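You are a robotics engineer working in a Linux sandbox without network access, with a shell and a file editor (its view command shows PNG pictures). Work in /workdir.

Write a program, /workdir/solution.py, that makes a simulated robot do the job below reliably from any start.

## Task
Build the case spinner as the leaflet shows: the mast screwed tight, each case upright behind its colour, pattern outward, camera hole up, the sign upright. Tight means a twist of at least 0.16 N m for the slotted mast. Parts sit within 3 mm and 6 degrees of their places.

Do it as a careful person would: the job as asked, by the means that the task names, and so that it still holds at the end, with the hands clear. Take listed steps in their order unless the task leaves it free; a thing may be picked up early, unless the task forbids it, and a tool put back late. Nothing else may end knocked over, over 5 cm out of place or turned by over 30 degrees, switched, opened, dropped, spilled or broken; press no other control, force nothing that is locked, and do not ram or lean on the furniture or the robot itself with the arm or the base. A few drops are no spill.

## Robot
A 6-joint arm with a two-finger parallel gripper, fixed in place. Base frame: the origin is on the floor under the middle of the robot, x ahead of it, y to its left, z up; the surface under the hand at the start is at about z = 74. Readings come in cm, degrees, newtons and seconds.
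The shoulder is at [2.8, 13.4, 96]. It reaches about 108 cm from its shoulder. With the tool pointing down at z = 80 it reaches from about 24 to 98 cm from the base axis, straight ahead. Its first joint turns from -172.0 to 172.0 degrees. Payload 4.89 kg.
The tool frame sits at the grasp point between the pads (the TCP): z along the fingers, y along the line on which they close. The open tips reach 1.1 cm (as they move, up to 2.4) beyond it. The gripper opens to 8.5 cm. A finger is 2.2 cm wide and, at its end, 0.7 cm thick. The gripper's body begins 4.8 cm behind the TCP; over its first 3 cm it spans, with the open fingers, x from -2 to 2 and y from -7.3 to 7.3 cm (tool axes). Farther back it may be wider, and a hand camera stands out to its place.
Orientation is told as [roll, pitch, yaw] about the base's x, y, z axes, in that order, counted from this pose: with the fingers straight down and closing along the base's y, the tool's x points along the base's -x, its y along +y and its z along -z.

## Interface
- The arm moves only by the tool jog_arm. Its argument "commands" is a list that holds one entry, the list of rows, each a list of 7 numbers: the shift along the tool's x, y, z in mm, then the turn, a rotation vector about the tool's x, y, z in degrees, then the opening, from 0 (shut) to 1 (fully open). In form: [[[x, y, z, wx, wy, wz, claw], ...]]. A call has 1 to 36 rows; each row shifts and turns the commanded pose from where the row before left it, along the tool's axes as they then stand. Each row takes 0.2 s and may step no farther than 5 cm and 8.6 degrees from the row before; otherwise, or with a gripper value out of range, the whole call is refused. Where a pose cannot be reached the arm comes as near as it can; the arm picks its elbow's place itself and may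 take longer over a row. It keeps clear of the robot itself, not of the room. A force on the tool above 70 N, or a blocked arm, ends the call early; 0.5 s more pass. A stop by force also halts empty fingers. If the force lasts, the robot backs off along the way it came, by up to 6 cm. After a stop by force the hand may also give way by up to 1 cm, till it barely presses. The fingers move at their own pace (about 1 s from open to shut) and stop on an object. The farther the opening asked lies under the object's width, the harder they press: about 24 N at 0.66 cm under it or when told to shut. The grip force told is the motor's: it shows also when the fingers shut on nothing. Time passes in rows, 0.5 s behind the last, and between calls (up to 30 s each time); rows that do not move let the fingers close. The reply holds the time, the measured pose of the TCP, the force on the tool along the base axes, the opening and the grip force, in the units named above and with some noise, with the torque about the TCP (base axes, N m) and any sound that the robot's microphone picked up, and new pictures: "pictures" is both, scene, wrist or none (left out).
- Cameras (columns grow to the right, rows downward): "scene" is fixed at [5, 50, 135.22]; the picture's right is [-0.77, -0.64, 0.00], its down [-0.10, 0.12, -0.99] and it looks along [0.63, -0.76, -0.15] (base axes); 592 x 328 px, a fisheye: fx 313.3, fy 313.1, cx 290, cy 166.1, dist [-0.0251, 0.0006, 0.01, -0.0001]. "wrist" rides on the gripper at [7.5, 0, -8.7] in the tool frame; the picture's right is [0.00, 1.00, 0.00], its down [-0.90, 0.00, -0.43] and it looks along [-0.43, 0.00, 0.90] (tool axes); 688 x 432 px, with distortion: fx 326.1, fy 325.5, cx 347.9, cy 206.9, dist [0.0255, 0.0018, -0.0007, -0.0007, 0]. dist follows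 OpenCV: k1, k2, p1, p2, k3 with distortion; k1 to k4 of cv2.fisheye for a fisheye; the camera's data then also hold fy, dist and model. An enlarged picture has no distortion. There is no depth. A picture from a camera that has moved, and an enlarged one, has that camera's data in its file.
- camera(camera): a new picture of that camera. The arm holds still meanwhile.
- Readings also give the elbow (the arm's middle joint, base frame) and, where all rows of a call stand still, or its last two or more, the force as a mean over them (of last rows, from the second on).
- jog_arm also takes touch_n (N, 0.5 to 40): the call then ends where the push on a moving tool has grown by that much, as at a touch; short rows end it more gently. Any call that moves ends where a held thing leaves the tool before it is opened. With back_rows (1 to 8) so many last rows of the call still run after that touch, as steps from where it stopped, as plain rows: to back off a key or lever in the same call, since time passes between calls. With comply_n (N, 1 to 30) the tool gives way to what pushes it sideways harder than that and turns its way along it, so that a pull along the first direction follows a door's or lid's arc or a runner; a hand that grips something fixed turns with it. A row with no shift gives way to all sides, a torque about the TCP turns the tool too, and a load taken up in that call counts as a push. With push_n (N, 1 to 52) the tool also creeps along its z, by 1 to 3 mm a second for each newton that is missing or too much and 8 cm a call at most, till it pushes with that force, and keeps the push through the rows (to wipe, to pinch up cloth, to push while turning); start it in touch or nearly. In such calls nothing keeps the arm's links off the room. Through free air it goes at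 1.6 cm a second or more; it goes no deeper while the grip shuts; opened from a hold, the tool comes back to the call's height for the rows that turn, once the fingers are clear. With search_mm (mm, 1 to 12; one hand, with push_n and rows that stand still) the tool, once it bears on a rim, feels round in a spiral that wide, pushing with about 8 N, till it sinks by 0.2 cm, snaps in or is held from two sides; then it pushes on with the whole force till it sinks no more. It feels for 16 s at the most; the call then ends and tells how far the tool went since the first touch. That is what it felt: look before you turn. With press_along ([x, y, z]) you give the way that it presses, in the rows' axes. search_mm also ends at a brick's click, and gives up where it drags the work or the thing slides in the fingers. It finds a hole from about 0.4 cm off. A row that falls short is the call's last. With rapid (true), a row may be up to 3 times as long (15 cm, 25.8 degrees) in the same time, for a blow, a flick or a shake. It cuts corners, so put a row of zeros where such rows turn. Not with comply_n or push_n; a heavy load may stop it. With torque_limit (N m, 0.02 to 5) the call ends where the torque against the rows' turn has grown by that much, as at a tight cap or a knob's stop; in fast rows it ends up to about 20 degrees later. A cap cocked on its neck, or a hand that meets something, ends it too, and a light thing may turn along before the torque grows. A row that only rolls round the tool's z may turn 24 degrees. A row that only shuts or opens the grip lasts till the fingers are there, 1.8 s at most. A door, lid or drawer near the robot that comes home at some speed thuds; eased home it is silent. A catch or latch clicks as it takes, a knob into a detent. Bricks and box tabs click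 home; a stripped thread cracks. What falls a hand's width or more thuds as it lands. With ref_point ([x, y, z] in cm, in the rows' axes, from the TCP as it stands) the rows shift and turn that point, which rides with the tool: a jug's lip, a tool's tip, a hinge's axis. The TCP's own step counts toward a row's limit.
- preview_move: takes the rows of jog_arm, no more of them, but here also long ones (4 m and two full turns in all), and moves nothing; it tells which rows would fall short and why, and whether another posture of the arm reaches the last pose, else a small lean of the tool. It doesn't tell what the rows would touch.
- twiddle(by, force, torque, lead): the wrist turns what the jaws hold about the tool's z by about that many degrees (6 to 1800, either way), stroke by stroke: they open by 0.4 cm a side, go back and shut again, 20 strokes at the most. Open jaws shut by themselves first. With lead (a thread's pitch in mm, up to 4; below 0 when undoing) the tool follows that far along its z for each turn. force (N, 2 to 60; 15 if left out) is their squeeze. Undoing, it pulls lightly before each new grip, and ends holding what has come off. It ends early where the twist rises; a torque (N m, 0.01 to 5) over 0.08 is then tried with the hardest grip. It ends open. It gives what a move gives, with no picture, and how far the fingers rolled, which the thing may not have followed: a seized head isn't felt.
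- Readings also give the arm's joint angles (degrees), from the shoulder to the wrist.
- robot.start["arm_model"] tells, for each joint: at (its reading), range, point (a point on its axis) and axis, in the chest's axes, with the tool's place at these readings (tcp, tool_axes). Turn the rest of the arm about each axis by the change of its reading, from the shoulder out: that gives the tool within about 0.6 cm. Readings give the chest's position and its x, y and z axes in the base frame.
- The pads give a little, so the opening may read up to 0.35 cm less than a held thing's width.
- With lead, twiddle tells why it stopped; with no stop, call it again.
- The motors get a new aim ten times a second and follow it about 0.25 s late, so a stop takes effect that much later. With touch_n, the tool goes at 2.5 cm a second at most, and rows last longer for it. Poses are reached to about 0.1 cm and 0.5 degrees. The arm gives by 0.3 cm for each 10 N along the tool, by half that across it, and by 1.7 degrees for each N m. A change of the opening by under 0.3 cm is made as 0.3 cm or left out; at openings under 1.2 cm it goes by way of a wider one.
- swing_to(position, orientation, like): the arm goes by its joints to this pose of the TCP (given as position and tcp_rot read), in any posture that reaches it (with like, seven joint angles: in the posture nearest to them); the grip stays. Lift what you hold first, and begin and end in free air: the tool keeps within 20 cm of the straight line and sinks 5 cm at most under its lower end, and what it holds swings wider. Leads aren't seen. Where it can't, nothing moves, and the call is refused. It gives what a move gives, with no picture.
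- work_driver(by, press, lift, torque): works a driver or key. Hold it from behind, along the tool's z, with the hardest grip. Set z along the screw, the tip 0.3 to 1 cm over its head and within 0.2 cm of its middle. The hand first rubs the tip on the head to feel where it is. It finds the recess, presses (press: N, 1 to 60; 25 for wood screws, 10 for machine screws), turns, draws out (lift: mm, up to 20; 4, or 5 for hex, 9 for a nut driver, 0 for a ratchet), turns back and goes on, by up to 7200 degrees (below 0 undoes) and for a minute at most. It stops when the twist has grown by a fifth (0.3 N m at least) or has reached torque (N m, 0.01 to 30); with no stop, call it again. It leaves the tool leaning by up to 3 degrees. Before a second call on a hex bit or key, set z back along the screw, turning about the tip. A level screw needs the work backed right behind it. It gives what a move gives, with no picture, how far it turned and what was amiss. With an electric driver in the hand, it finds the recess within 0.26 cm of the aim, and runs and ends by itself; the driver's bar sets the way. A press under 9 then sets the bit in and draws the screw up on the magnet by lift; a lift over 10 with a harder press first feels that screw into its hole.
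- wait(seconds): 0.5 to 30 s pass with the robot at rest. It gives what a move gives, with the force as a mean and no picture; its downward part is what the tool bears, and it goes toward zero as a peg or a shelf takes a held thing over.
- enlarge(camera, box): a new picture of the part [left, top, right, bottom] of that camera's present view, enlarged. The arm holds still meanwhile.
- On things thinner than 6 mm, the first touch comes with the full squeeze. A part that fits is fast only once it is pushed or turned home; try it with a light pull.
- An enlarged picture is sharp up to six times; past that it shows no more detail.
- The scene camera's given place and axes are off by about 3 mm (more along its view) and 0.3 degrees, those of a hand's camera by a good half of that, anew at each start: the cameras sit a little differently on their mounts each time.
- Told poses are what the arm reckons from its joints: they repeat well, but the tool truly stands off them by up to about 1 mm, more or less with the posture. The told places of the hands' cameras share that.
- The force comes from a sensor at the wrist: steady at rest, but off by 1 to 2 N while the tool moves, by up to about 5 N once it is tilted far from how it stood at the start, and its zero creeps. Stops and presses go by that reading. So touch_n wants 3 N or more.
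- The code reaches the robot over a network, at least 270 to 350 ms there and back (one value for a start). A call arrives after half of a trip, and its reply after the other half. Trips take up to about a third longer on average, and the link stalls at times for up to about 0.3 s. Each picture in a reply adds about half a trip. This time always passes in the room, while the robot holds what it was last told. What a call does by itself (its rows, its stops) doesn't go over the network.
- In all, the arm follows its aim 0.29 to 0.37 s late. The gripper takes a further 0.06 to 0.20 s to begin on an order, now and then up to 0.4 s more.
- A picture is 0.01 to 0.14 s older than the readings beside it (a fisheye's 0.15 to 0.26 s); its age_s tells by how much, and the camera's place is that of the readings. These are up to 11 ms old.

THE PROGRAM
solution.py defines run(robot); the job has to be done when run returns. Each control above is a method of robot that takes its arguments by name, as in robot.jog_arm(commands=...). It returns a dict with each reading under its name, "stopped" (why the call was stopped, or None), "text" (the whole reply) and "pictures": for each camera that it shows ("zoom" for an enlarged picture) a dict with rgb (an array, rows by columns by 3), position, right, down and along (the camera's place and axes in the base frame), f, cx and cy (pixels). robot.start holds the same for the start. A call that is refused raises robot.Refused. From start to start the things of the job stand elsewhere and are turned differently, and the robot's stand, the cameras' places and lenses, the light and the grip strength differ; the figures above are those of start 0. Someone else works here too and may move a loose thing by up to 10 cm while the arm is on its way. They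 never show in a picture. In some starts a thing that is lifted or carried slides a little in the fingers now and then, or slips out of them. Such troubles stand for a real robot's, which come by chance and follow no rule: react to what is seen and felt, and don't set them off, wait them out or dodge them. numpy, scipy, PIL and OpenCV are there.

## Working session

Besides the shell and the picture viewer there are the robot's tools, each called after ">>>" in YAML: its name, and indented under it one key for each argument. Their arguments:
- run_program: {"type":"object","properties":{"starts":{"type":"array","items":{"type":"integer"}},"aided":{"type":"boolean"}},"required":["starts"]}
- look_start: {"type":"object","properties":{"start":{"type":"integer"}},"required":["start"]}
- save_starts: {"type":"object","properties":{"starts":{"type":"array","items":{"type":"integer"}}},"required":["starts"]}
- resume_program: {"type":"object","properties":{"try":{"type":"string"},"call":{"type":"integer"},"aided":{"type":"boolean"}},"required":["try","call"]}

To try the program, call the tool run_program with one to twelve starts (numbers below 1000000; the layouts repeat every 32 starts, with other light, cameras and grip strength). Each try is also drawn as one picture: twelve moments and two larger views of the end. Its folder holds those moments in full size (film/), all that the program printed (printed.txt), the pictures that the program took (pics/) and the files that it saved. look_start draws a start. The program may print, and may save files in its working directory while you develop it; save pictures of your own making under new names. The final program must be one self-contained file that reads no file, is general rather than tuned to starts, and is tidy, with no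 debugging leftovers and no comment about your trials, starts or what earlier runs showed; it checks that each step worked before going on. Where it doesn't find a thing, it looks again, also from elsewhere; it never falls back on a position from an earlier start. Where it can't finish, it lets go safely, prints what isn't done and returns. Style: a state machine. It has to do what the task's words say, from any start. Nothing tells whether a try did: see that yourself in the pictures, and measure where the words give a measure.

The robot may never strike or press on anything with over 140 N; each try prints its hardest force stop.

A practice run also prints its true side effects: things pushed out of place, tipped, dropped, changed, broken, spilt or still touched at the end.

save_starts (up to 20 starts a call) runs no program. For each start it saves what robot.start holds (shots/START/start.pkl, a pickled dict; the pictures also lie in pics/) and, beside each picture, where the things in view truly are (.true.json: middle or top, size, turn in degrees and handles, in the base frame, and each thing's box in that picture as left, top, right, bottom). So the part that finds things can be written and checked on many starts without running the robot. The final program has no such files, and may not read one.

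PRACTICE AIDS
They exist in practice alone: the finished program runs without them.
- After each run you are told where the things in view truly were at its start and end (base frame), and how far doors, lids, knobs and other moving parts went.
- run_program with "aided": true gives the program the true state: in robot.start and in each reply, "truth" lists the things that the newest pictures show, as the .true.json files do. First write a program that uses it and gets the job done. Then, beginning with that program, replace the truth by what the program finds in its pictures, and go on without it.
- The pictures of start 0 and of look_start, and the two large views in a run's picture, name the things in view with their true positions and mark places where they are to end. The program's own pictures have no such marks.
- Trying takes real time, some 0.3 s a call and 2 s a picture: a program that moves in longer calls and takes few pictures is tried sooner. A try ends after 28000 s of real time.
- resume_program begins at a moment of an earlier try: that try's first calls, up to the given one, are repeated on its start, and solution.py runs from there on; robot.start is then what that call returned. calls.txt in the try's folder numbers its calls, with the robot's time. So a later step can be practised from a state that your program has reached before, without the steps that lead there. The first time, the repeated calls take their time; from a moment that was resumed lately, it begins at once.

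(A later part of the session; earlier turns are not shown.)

View /workdir/tmp/a.png

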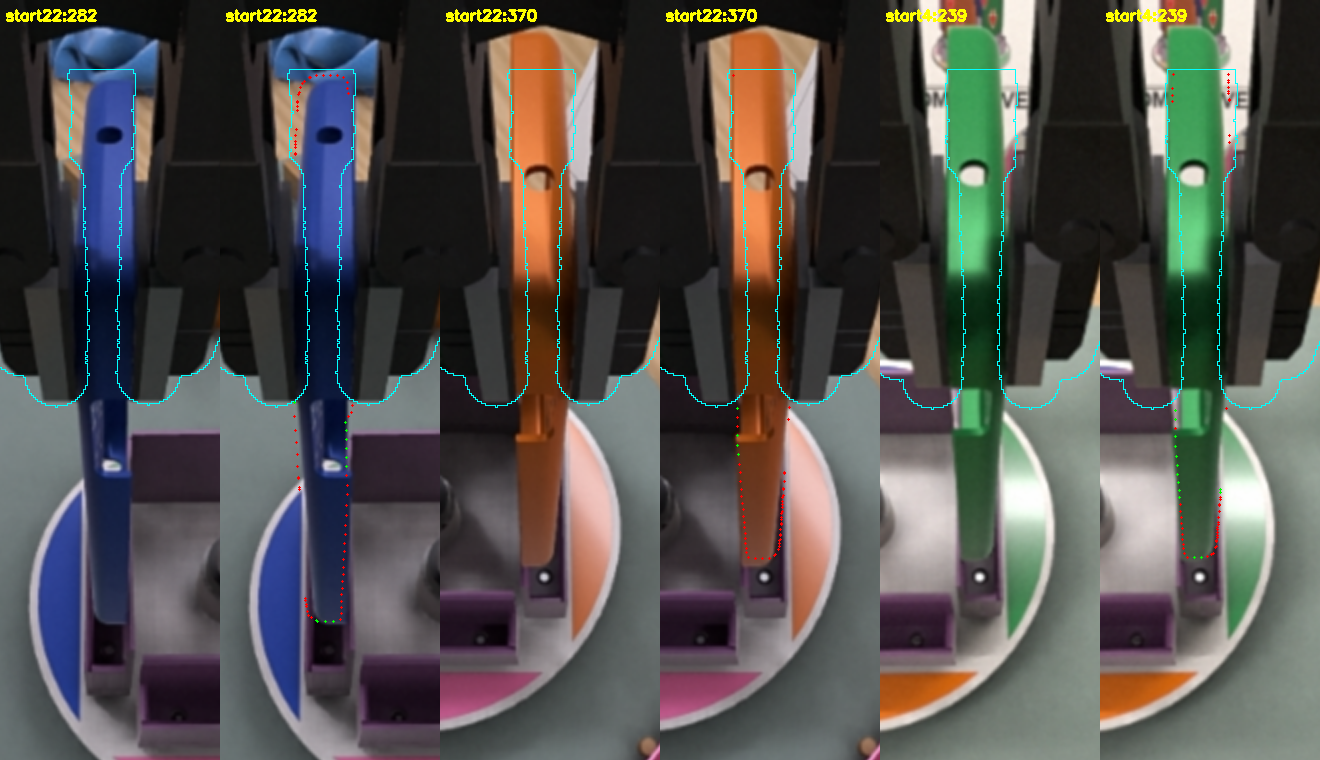

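```bash
cd /workdir && wc -l src/*.py dev/*.py && cat src/10_geometry.py src/20_parts.py
```

```text
  141 src/10_geometry.py
  151 src/20_parts.py
  190 src/30_hand.py
  374 src/40_sight.py
  160 src/50_world.py
  244 src/60_plan.py
  378 src/70_job.py
   83 dev/base.py
   44 dev/collect.py
   20 dev/e1.py
   23 dev/snap.py
   89 dev/trace.py
   18 dev/truth.py
 1915 total
"""Builds the phone case spinner that the leaflet shows.

The hand camera finds every part by fitting a model of its outline. A planner
picks a grasp that is in reach and clear of the other things both where the
part is taken and where it goes. A state machine takes the leaflet's steps in
their order and checks each one by eye before it goes on.

Lengths are in cm, angles in degrees, poses are 4 x 4 matrices in the base frame.
"""
import copy
import enum
import functools
import itertools
import math

import cv2
import numpy as np
from scipy.linalg import block_diag
from scipy.spatial import ConvexHull
from scipy.spatial.transform import Rotation

UP = np.array([0.0, 0.0, 1.0])


class Trouble(Exception):
    """A step did not go as planned."""


# --------------------------------------------------------------------------
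# Geometry
# --------------------------------------------------------------------------

def pose(axes=None, origin=(0, 0, 0)):
    matrix = np.eye(4)
    if axes is not None:
        matrix[:3, :3] = axes
    matrix[:3, 3] = origin
    return matrix


def shift(x=0.0, y=0.0, z=0.0):
    return pose(None, (x, y, z))


def turn(x=0.0, y=0.0, z=0.0):
    """The turn by a rotation vector."""
    return pose(cv2.Rodrigues(np.radians([x, y, z]))[0])


def screw(six):
    """The pose of a shift followed by a rotation vector."""
    return shift(*six[:3]) @ turn(*six[3:])


def inverse(matrix):
    return pose(matrix[:3, :3].T, -matrix[:3, :3].T @ matrix[:3, 3])


def carry(matrix, points):
    return np.asarray(points, float) @ matrix[:3, :3].T + matrix[:3, 3]


def rotation_vector(axes):
    return Rotation.from_matrix(axes).as_rotvec(degrees=True)


def unit(vector):
    return vector / np.maximum(np.linalg.norm(vector, axis=-1, keepdims=True), 1e-9)


def angle_between(a, b):
    return math.degrees(math.acos(np.clip(unit(a) @ unit(b), -1, 1)))


def heading(vector):
    return math.degrees(math.atan2(vector[1], vector[0]))


def wrap(angle):
    return (angle + 180.0) % 360.0 - 180.0


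def gap(a, b):
    """The distance and the angle between two poses."""
    return (np.linalg.norm(a[:3, 3] - b[:3, 3]),
            np.linalg.norm(rotation_vector(a[:3, :3].T @ b[:3, :3])))


def ramp(value, low, high):
    return np.clip((value - low) / (high - low), 0.0, 1.0)


class Solid:
    """A convex piece of a thing; for clearances it counts as a box or an upright cylinder."""

    def __init__(self, points, paint=None, is_round=False, is_hard=True):
        points = np.asarray(points, float)
        hull = ConvexHull(points)
        self.points = points[hull.vertices]
        self.planes = np.unique(hull.equations.round(5), axis=0)
        self.centre = (points.max(0) + points.min(0)) / 2
        self.half = (points.max(0) - points.min(0)) / 2
        self.radius = np.linalg.norm(self.half)
        self.paint, self.is_round, self.is_hard = paint, is_round, is_hard

    def distance(self, points):
        beyond = np.abs(points - self.centre)
        if self.is_round:
            beyond = np.stack([np.hypot(beyond[..., 0], beyond[..., 1]), beyond[..., 2]], -1) - self.half[1:]
        else:
            beyond = beyond - self.half
        return np.linalg.norm(np.maximum(beyond, 0), axis=-1) + np.minimum(beyond.max(-1), 0)

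    def entry(self, eye, rays):
        """How far along each ray it enters the solid; infinite where it misses."""
        slope = rays @ self.planes[:, :3].T
        slope[np.abs(slope) < 1e-9] = 1e-9
        along = -(self.planes[:, :3] @ eye + self.planes[:, 3]) / slope
        first = np.where(slope < 0, along, -np.inf).max(1)
        last = np.where(slope > 0, along, np.inf).min(1)
        return np.where((first < last) & (last > 0), first, np.inf)

    def lattice(self, pitch):
        """Points that fill the solid."""
        lines = [np.linspace(-half, half, max(2, math.ceil(2 * half / pitch) + 1)) for half in self.half]
        points = np.array(list(itertools.product(*lines)))
        if self.is_round:
            flat = np.hypot(points[:, 0], points[:, 1])
            points[:, :2] *= np.minimum(1, self.half[0] / np.maximum(flat, 1e-6))[:, None]
        return points + self.centre


def box(x, y, z, paint=None, **options):
    return Solid(list(itertools.product(x, y, z)), paint, **options)


def lathe(profile, paint=None, sides=36, **options):
    """A round solid from (radius, height) pairs."""
    angles = np.linspace(0, 2 * math.pi, sides, endpoint=False)
    points = [(r * math.cos(a), r * math.sin(a), z) for r, z in profile for a in angles]
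    return Solid(points, paint, is_round=True, **options)


# --------------------------------------------------------------------------
# The parts. Each has its origin under its middle and z up as it is built in.
# --------------------------------------------------------------------------

TABLE_TOP = 74.0
MAT_THICKNESS = 0.8
COLOURS = ('blue', 'pink', 'orange', 'green')   # round the disc, counter-clockwise from its x axis
FOOT_TOP, SHOULDER, STUD_TOP = 1.2, 5.7, 7.1
RING_HEIGHT, DISC_PLATE, DISC_HEIGHT = 0.9, 0.5, 2.6
PEG_CIRCLE, PEG_HEIGHT = 5.8, 0.85
HOLDER_FLOOR, HOLDER_FRONT, HOLDER_HEIGHT = 0.9, 3.3, 6.0
CASE_HALF, CASE_HEIGHT = 4.25, 14.9
MAST_HEIGHT, MAST_HEAD, SLOT_DEPTH = 15.8, 2.8, 1.7
THREAD_PITCH, THREAD_LENGTH = 1.25, 0.5
SIGN_HEIGHT = 6.0
CAMERA_HOLE = np.mgrid[0.9:1.6:4j, -0.5:-0.5:1j, 12.5:12.9:3j].reshape(3, -1).T   # the half that lies off a case's middle


class Kind:
    """The shape of a sort of part, the turn about z that leaves it as it was, and the ways it can rest."""

    def __init__(self, name, solids, period=360, rests=None, rack=None, lying_looks=None):
        self.name, self.solids, self.period, self.rack = name, solids, period, rack
        self.lying_looks = lying_looks or solids
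        self.corners = np.vstack([solid.points for solid in solids])
        self.centre = (self.corners.max(0) + self.corners.min(0)) / 2
        self.half = self.corners.max(0) - self.centre
        self.radius = np.linalg.norm(self.corners - self.centre, axis=1).max()
        self.body = np.unique(np.vstack([s.lattice(max(0.6, s.radius / 8)) for s in solids if s.is_hard]), axis=0)
        self.rests = {name: self.grounded(attitude) for name, attitude in (rests or {'upright': np.eye(4)}).items()}

    def looks(self, where):
        """The solids that the camera sees at a pose."""
        return self.solids if abs(where[2, 2]) > 0.7 else self.lying_looks

    def grounded(self, attitude):
        """The pose with this attitude that has the middle over the origin and the lowest point at z = 0."""
        middle = carry(attitude, self.centre)
        return shift(-middle[0], -middle[1], -carry(attitude, self.corners)[:, 2].min()) @ attitude


def disc_solids():
    solids = [lathe([(9.49, 0), (9.49, DISC_PLATE - 0.03)], sides=24),
              lathe([(9.51, DISC_PLATE - 0.03), (9.51, DISC_PLATE - 0.01)], 'white', sides=72, is_hard=False),
              lathe([(1.7, DISC_PLATE), (1.7, DISC_HEIGHT)], sides=16)]
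    arc = np.linspace(-1, 1, 17) * math.acos(7.1 / 9.12)
    field = [(9.12 * math.cos(a), 9.12 * math.sin(a), z) for a in arc for z in (DISC_PLATE - 0.01, DISC_PLATE)]
    peg = box((-0.3, 0.3), (-0.3, 0.3), (DISC_PLATE, DISC_PLATE + PEG_HEIGHT)).points
    for side, colour in enumerate(COLOURS):
        solids.append(Solid(carry(turn(z=90 * side), field), colour, is_hard=False))
        solids += [Solid(carry(turn(z=90 * side) @ shift(PEG_CIRCLE, y), peg)) for y in (-3, 3)]
    return solids


def holder_solids():
    """The tall wall is on the +y side."""
    wall = [(x, y, z) for x in (-4.65, 4.65)
            for y, z in ((0.945, 0), (0.945, HOLDER_HEIGHT), (0.8, HOLDER_HEIGHT), (0.645, HOLDER_HEIGHT - 0.3), (0.645, 0))]
    return [box((-4.65, 4.65), (-0.945, 0.945), (0, HOLDER_FRONT), 'purple'), Solid(wall, 'purple')]


def case_solids(colour):
    """The pattern faces -y and the hollow side +y; the side walls are cut away below the top corners."""
    arc = np.radians([0, 22.5, 45, 67.5, 90])

    def slab(layers, top_end, bottom_end):
        points = []
        for side, (y, inset) in itertools.product((-1, 1), layers):
            x = side * (CASE_HALF - 1.1 + (1.1 - inset) * np.cos(arc))
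            rise = (1.1 - inset) * np.sin(arc)
            top = zip(x, CASE_HEIGHT - 1.1 + rise) if top_end is None else [(x[0], top_end[side > 0])]
            bottom = zip(x, 1.1 - rise) if bottom_end is None else [(x[0], bottom_end[side > 0])]
            points += [(a, y, z) for a, z in (*top, *bottom)]
        return Solid(points, colour)

    back = [(-0.58, 0.45), (-0.5, 0.2), (-0.35, 0.06), (-0.15, 0.0)]
    full = back + [(0.4, 0.0), (0.58, 0.08)]
    return [slab(back, None, None), slab(full, None, (12.4, 11.9)), slab(full, (10.4, 8.9), None)]


def mast_solids():
    """The slot runs along x."""
    neck = MAST_HEIGHT - MAST_HEAD
    return [lathe([(1.6, neck), (1.6, MAST_HEIGHT)], 'black'), lathe([(0.8, 2.4), (0.8, neck)], 'metal', sides=24),
            lathe([(1.1, 0), (1.1, 1.8), (0.8, 2.4)], 'metal', sides=24)]


def mast_gleam():
    """Of a lying mast's polished shaft only the strip that mirrors the lamps stands out."""
    return [mast_solids()[0], lathe([(0.52, 1.8), (0.52, MAST_HEIGHT - MAST_HEAD)], 'white', sides=16),
            lathe([(0.75, 0), (0.75, 1.8)], 'white', sides=16)]


MAT = Kind('mat', [box((-15.5, 15.5), (-40, 40), (MAT_THICKNESS - 0.05, MAT_THICKNESS), 'mat')], 180)
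MAT.rests = {'upright': np.eye(4)}
FOOT = Kind('foot', [lathe([(7.6, 0), (7.6, FOOT_TOP - 0.25), (7.52, FOOT_TOP - 0.08), (7.35, FOOT_TOP)], 'black', sides=72),
                     lathe([(0.8, FOOT_TOP), (0.8, SHOULDER - 0.15), (0.65, SHOULDER)], sides=16),
                     lathe([(0.4, SHOULDER), (0.4, STUD_TOP)], sides=12)], 0)
RING = Kind('ring', [lathe([(2.4, 0), (2.4, RING_HEIGHT)], 'yellow')], 0)
COLLAR = Kind('collar', [lathe([(1.5, 0), (1.5, RING_HEIGHT)], 'black')], 0)
DISC = Kind('disc', disc_solids())
MAST = Kind('mast', mast_solids(), 0, {'upright': np.eye(4), 'lying': turn(y=87.8)}, lying_looks=mast_gleam())
HOLDER = Kind('holder', holder_solids(), 360, {'upright': np.eye(4), 'on its back': turn(x=-90), 'on its front': turn(x=90),
                                               'on its left end': turn(y=-90), 'on its right end': turn(y=90)})
MAST_PEG = Kind('peg', [lathe([(0.33, 0), (0.33, 1.0)], 'wood', sides=16)], 0)
CASE_RACK = Kind('rack', [box((-4.1, 4.1), y, (0, 2.4)) for y in ((-1.5, -0.7), (0.7, 1.5))])
SIGN_RACK = Kind('rack', [box((-4.1, 4.1), y, (0, 1.4)) for y in ((-1.0, -0.3), (0.3, 1.0))])
CASES = {colour: Kind(colour + ' case', case_solids(colour), 360,
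                      {'upright': np.eye(4), 'pattern up': turn(x=-90), 'pattern down': turn(x=90)}, CASE_RACK)
         for colour in COLOURS}
SIGN = Kind('sign', [box((-5.5, 5.5), (-0.2, 0.2), (SIGN_HEIGHT - 0.02, SIGN_HEIGHT), 'white', is_hard=False),
                     box((-5.49, 5.49), (-0.19, 0.19), (0, SIGN_HEIGHT - 0.02), 'paper')], 180,
            {'upright': np.eye(4), 'lying': turn(x=90)}, SIGN_RACK)
NEEDED = {FOOT: 1, DISC: 1, **{case: 1 for case in CASES.values()}, SIGN: 1, MAST: 1, HOLDER: 4, RING: 1, COLLAR: 1}


class Thing:
    """A thing in the room, at the pose where it was last seen."""

    def __init__(self, kind, where):
        self.kind, self.pose = kind, where
        self.home = where       # where it last rested before it was taken
        self.base = None        # what it is built in on
        self.is_lost = False    # it is no longer where it was last seen

    @property
    def middle(self):
        return carry(self.pose, self.kind.centre)

    def distance(self, points):
        local = carry(inverse(self.pose), points)
        return np.min([solid.distance(local) for solid in self.kind.solids if solid.is_hard], axis=0)

    @property
    def rest(self):
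        """The name of the way of resting that is nearest to its attitude."""
        if self.kind is MAST:
            return 'upright' if self.pose[2, 2] > 0.7 else 'lying'
        return max(self.kind.rests, key=lambda name: self.kind.rests[name][2, :3] @ self.pose[2, :3])

    def levelled(self):
        """The same thing, tilted about its middle to lie exactly as its way of resting has it."""
        if self.kind is MAST and self.rest == 'lying':
            axis = self.pose[:3, 2]
            now, meant = axis, carry(turn(z=heading(axis)), MAST.rests['lying'][:3, 2])
        else:
            now, meant = self.pose[:3, :3] @ self.kind.rests[self.rest][2, :3], UP
        tilt = turn(*unit(np.cross(now, meant)) * angle_between(now, meant))
        return Thing(self.kind, shift(*self.middle) @ tilt @ shift(*-self.middle) @ self.pose)
```

```bash
cd /workdir && cat src/30_hand.py
```

```text
# --------------------------------------------------------------------------
# The hand and the arm
# --------------------------------------------------------------------------

FULL_OPENING = 8.5
POINTING_DOWN = np.diag([-1.0, 1.0, -1.0])
WRIST_RANGE = 165.0


def tip_reach(width):
    """How far the finger tips stand beyond the TCP at an opening."""
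    return math.sqrt(5.715 ** 2 - (width / 2 - 0.49) ** 2) - 3.2


def hand_links(width):
    """The links of both fingers as (one end, other end, radius, half width); the ends are (y, z) in the tool frame."""
    face, tip = width / 2, tip_reach(width)
    swing = math.asin(3.76 / 5.715) - math.asin((face - 0.49) / 5.715) - 0.12
    knuckle = (3.06 + 3.45 * math.cos(swing), -8.34 + 3.45 * math.sin(swing))
    inner, outer = (face + 0.78, tip - 4.49), (face + 2.57, tip - 5.0)
    links = [((face + 0.35, tip - 0.35), (face + 0.35, tip - 3.5), 0.35, 1.1),
             ((face + 0.9, tip - 1.0), (face + 0.9, tip - 4.0), 0.42, 0.85),
             (inner, outer, 0.6, 1.4), (outer, knuckle, 0.65, 1.35),
             (knuckle, (3.06, -8.34), 0.65, 0.7), (inner, (1.27, -7.7), 0.65, 1.85)]
    return [((side * a[0], a[1]), (side * b[0], b[1]), radius, half) for side in (-1, 1) for a, b, radius, half in links]


@functools.lru_cache(maxsize=256)
def hand_balls(width):
    """Balls (x, y, z, radius) in the tool frame that fill the fingers, the hand's body, the camera and the wrist."""
    balls = []
    for a, b, radius, half in hand_links(width):
        spine = np.linspace(a, b, math.ceil(math.dist(a, b) / radius / 1.3) + 1)
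        across = np.linspace(radius - half, half - radius, math.ceil(2 * (half - radius) / radius / 1.3) + 1)
        balls += [(x, y, z, radius) for y, z in spine for x in across]
    balls += [(0, y, -6.4, 1.6) for y in (-1.2, 0, 1.2)] + [(0, y, -8.4, 1.7) for y in (-2.6, -0.9, 0.9, 2.6)]
    balls += [(2.6 * math.cos(a), 2.6 * math.sin(a), -11.4, 1.25) for a in np.arange(12) * math.pi / 6]
    balls += [(0, 0, z, 3.9) for z in (-14, -16, -18, -21)] + [(0, 0, -25, 5.5)]
    balls += [(8.3, 0, -10, 2.0), (6, 0, -11.4, 0.8), (4.6, 0, -12, 0.8)]
    balls += [(-4.4, y, z, 1.3) for y in (-0.6, 0.6) for z in (-9.4, -11.2)]
    return np.array(balls)


def tool_pose(position, yaw, lean=(0.0, 0.0)):
    """The tool at a yaw, then leant from straight down by a level rotation vector."""
    return shift(*position) @ turn(*lean) @ turn(z=yaw) @ pose(POINTING_DOWN)


class Kinematics:
    """The arm's joints for poses of the tool, in the posture with the elbow up and the wrist down."""

    def __init__(self, start):
        model = start['arm_model']
        points = np.array(model['point']) + start['chest position']
        tcp = np.array(model['tcp']) + start['chest position']
        across = np.array(model['axis'][1])
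        shoulder, elbow, wrist = (p - across * ((p - points[0]) @ across) for p in points[[1, 3, 4]])
        bend, roll = np.array(model['axis'][5]), np.array(model['axis'][6])
        self.origin = shoulder
        self.upper, self.fore = math.dist(shoulder, elbow), math.dist(elbow, wrist)
        self.link = abs((points[6] - points[4]) @ bend)
        self.hand = abs((tcp - points[5]) @ roll)
        self.offset = (tcp - roll * self.hand - shoulder) @ across

    def solve(self, tools):
        """For each pose: its reserve of reach, the last joint's angle, and three points on the arm."""
        x_axis, z_axis = tools[:, :3, 0], tools[:, :3, 2]
        centre = tools[:, :3, 3] - self.hand * z_axis - self.origin
        flat = np.maximum(np.hypot(centre[:, 0], centre[:, 1]), self.offset + 1e-6)
        first = np.arctan2(centre[:, 1], centre[:, 0]) - np.arcsin(self.offset / flat)
        out = np.stack([np.cos(first), np.sin(first), 0 * first], -1)
        across = np.cross(UP, out)
        sideways = (z_axis * across).sum(1)
        link = np.cross(unit(z_axis - across * sideways[:, None]), across)
        wrist = centre - self.offset * across - self.link * link
        span = np.linalg.norm(wrist, axis=1)
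        last = np.degrees(np.arctan2(-(x_axis * np.cross(z_axis, link)).sum(1), -(x_axis * link).sum(1)))
        reserve = np.minimum.reduce([self.upper + self.fore - 0.7 - span, span - 22.0, flat - 24.0,
                                     40 * (0.94 - np.abs(sideways)), 20 * ((link * out).sum(1) - 0.1),
                                     WRIST_RANGE - np.abs(last)])
        joints = np.stack([wrist + 4.0 * across, wrist + self.offset * across, wrist - 6.0 * unit(wrist)], 1)
        return reserve, last, joints + self.origin

    def reserve(self, tool):
        return self.solve(tool[None])[0][0]

    def attitude(self, tool):
        """The tool's lean, and its yaw unwrapped so that the last joint stays in its range."""
        z_axis = tool[:3, 2]
        lean = unit(np.cross(-UP, z_axis)) * angle_between(-UP, z_axis)
        yaw = heading(-(turn(*-lean) @ tool)[:3, 0])
        expected = heading(tool[:3, 3] - self.hand * z_axis - self.origin) - 12 - self.solve(tool[None])[1][0]
        return np.array([lean[0], lean[1], expected + wrap(yaw - expected)])

    def between(self, a, b, stride, swing):
        """Poses on the straight way from a to b, without a, at most a stride and a swing apart; it starts and ends gently."""
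        first, last = self.attitude(a), self.attitude(b)
        count = math.ceil(max(math.dist(a[:3, 3], b[:3, 3]) / stride, np.linalg.norm(last - first) / swing))
        steps = [0.35, *[1.0] * max(0, count - 1), 0.5, 0.15] if count > 1 else [1.0]
        poses = []
        for share in np.cumsum(steps) / sum(steps):
            attitude = first + share * (last - first)
            poses.append(tool_pose(a[:3, 3] + share * (b[:3, 3] - a[:3, 3]), attitude[2], attitude[:2]))
        return poses


class Arm:
    """Moves the tool to poses in the base frame, and keeps the last readings."""

    def __init__(self, robot):
        self.robot = robot
        self.reading = robot.start
        self.kinematics = Kinematics(robot.start)
        self.offset = np.zeros(3)
        self.aim = self.tool
        self.opening = FULL_OPENING

    @property
    def told(self):
        axes = Rotation.from_euler('xyz', self.reading['tcp_rot'], degrees=True).as_matrix()
        return pose(axes @ POINTING_DOWN, self.reading['position'])

    @property
    def tool(self):
        return shift(*self.offset) @ self.told

    @property
    def width(self):
        return self.reading['width']

    @property
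    def force(self):
        return np.array(self.reading['wrist_force'])

    def agree_with(self, tool):
        """Counts further moves from where the camera's data put the tool."""
        self.offset = (tool - self.told)[:3, 3]
        self.aim = pose(self.aim[:3, :3], tool[:3, 3])

    def call(self, control, **arguments):
        """Runs a control that moves the tool by itself, and gives its reply's text."""
        self.reading = getattr(self.robot, control)(**arguments)
        self.aim = self.tool
        return self.reading['text']

    def run(self, poses, **options):
        """Goes through poses that lie a row apart; tells why it was stopped, if it was."""
        for first in range(0, len(poses), 36):
            batch, rows, begin = poses[first:first + 36], [], self.aim
            for before, after in zip([begin] + batch, batch):
                step = inverse(before) @ after
                rows.append([*map(float, 10 * step[:3, 3]), *map(float, rotation_vector(step[:3, :3])),
                             min(1.0, self.opening / FULL_OPENING)])
            self.reading = self.robot.jog_arm(commands=[rows], pictures='none', **options)
            self.aim, text = batch[-1], self.reading['text']
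            if "row's line" in text:
                way = unit(self.aim[:3, 3] - begin[:3, 3])
                self.aim = shift(*way * ((self.tool - self.aim)[:3, 3] @ way)) @ self.aim
            distance, angle = gap(self.aim, self.tool)
            is_free = np.linalg.norm(self.force) < 5
            if 'the measured one' in text or distance > 1.5 or (is_free and (distance > 0.45 or angle > 1.2)):
                self.aim = self.tool
            if self.reading['stopped'] or 'stopped in row' in text or 'out of reach' in text:
                return self.reading['stopped'] or text
        return None

    def move(self, *waypoints, stride=4.0, swing=8.0, **options):
        poses, last = [], self.aim
        for waypoint in waypoints:
            if max(gap(last, waypoint)) > 1e-3:
                poses += self.kinematics.between(last, waypoint, stride, swing) + [waypoint]
            last = waypoint
        return self.run(poses[:-1], **options)

    def feel(self, goal, force, stride=0.4):
        """Goes straight to a pose, but no farther than a touch; tells whether it was stopped."""
        return self.move(goal, stride=stride, swing=2.0, touch_n=force) is not None

    def press_down(self, force, search):
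        """Feels round for a hole, at most so many mm off, and pushes what is held down into it."""
        row = [0.0] * 6 + [self.opening / FULL_OPENING]
        self.call('jog_arm', commands=[[row] * 3], pictures='none', push_n=force, search_mm=search,
                  press_along=(-self.aim[2, :3]).tolist())

    def set_opening(self, width):
        if width != self.opening:
            self.opening = width
            self.run([self.aim])
```

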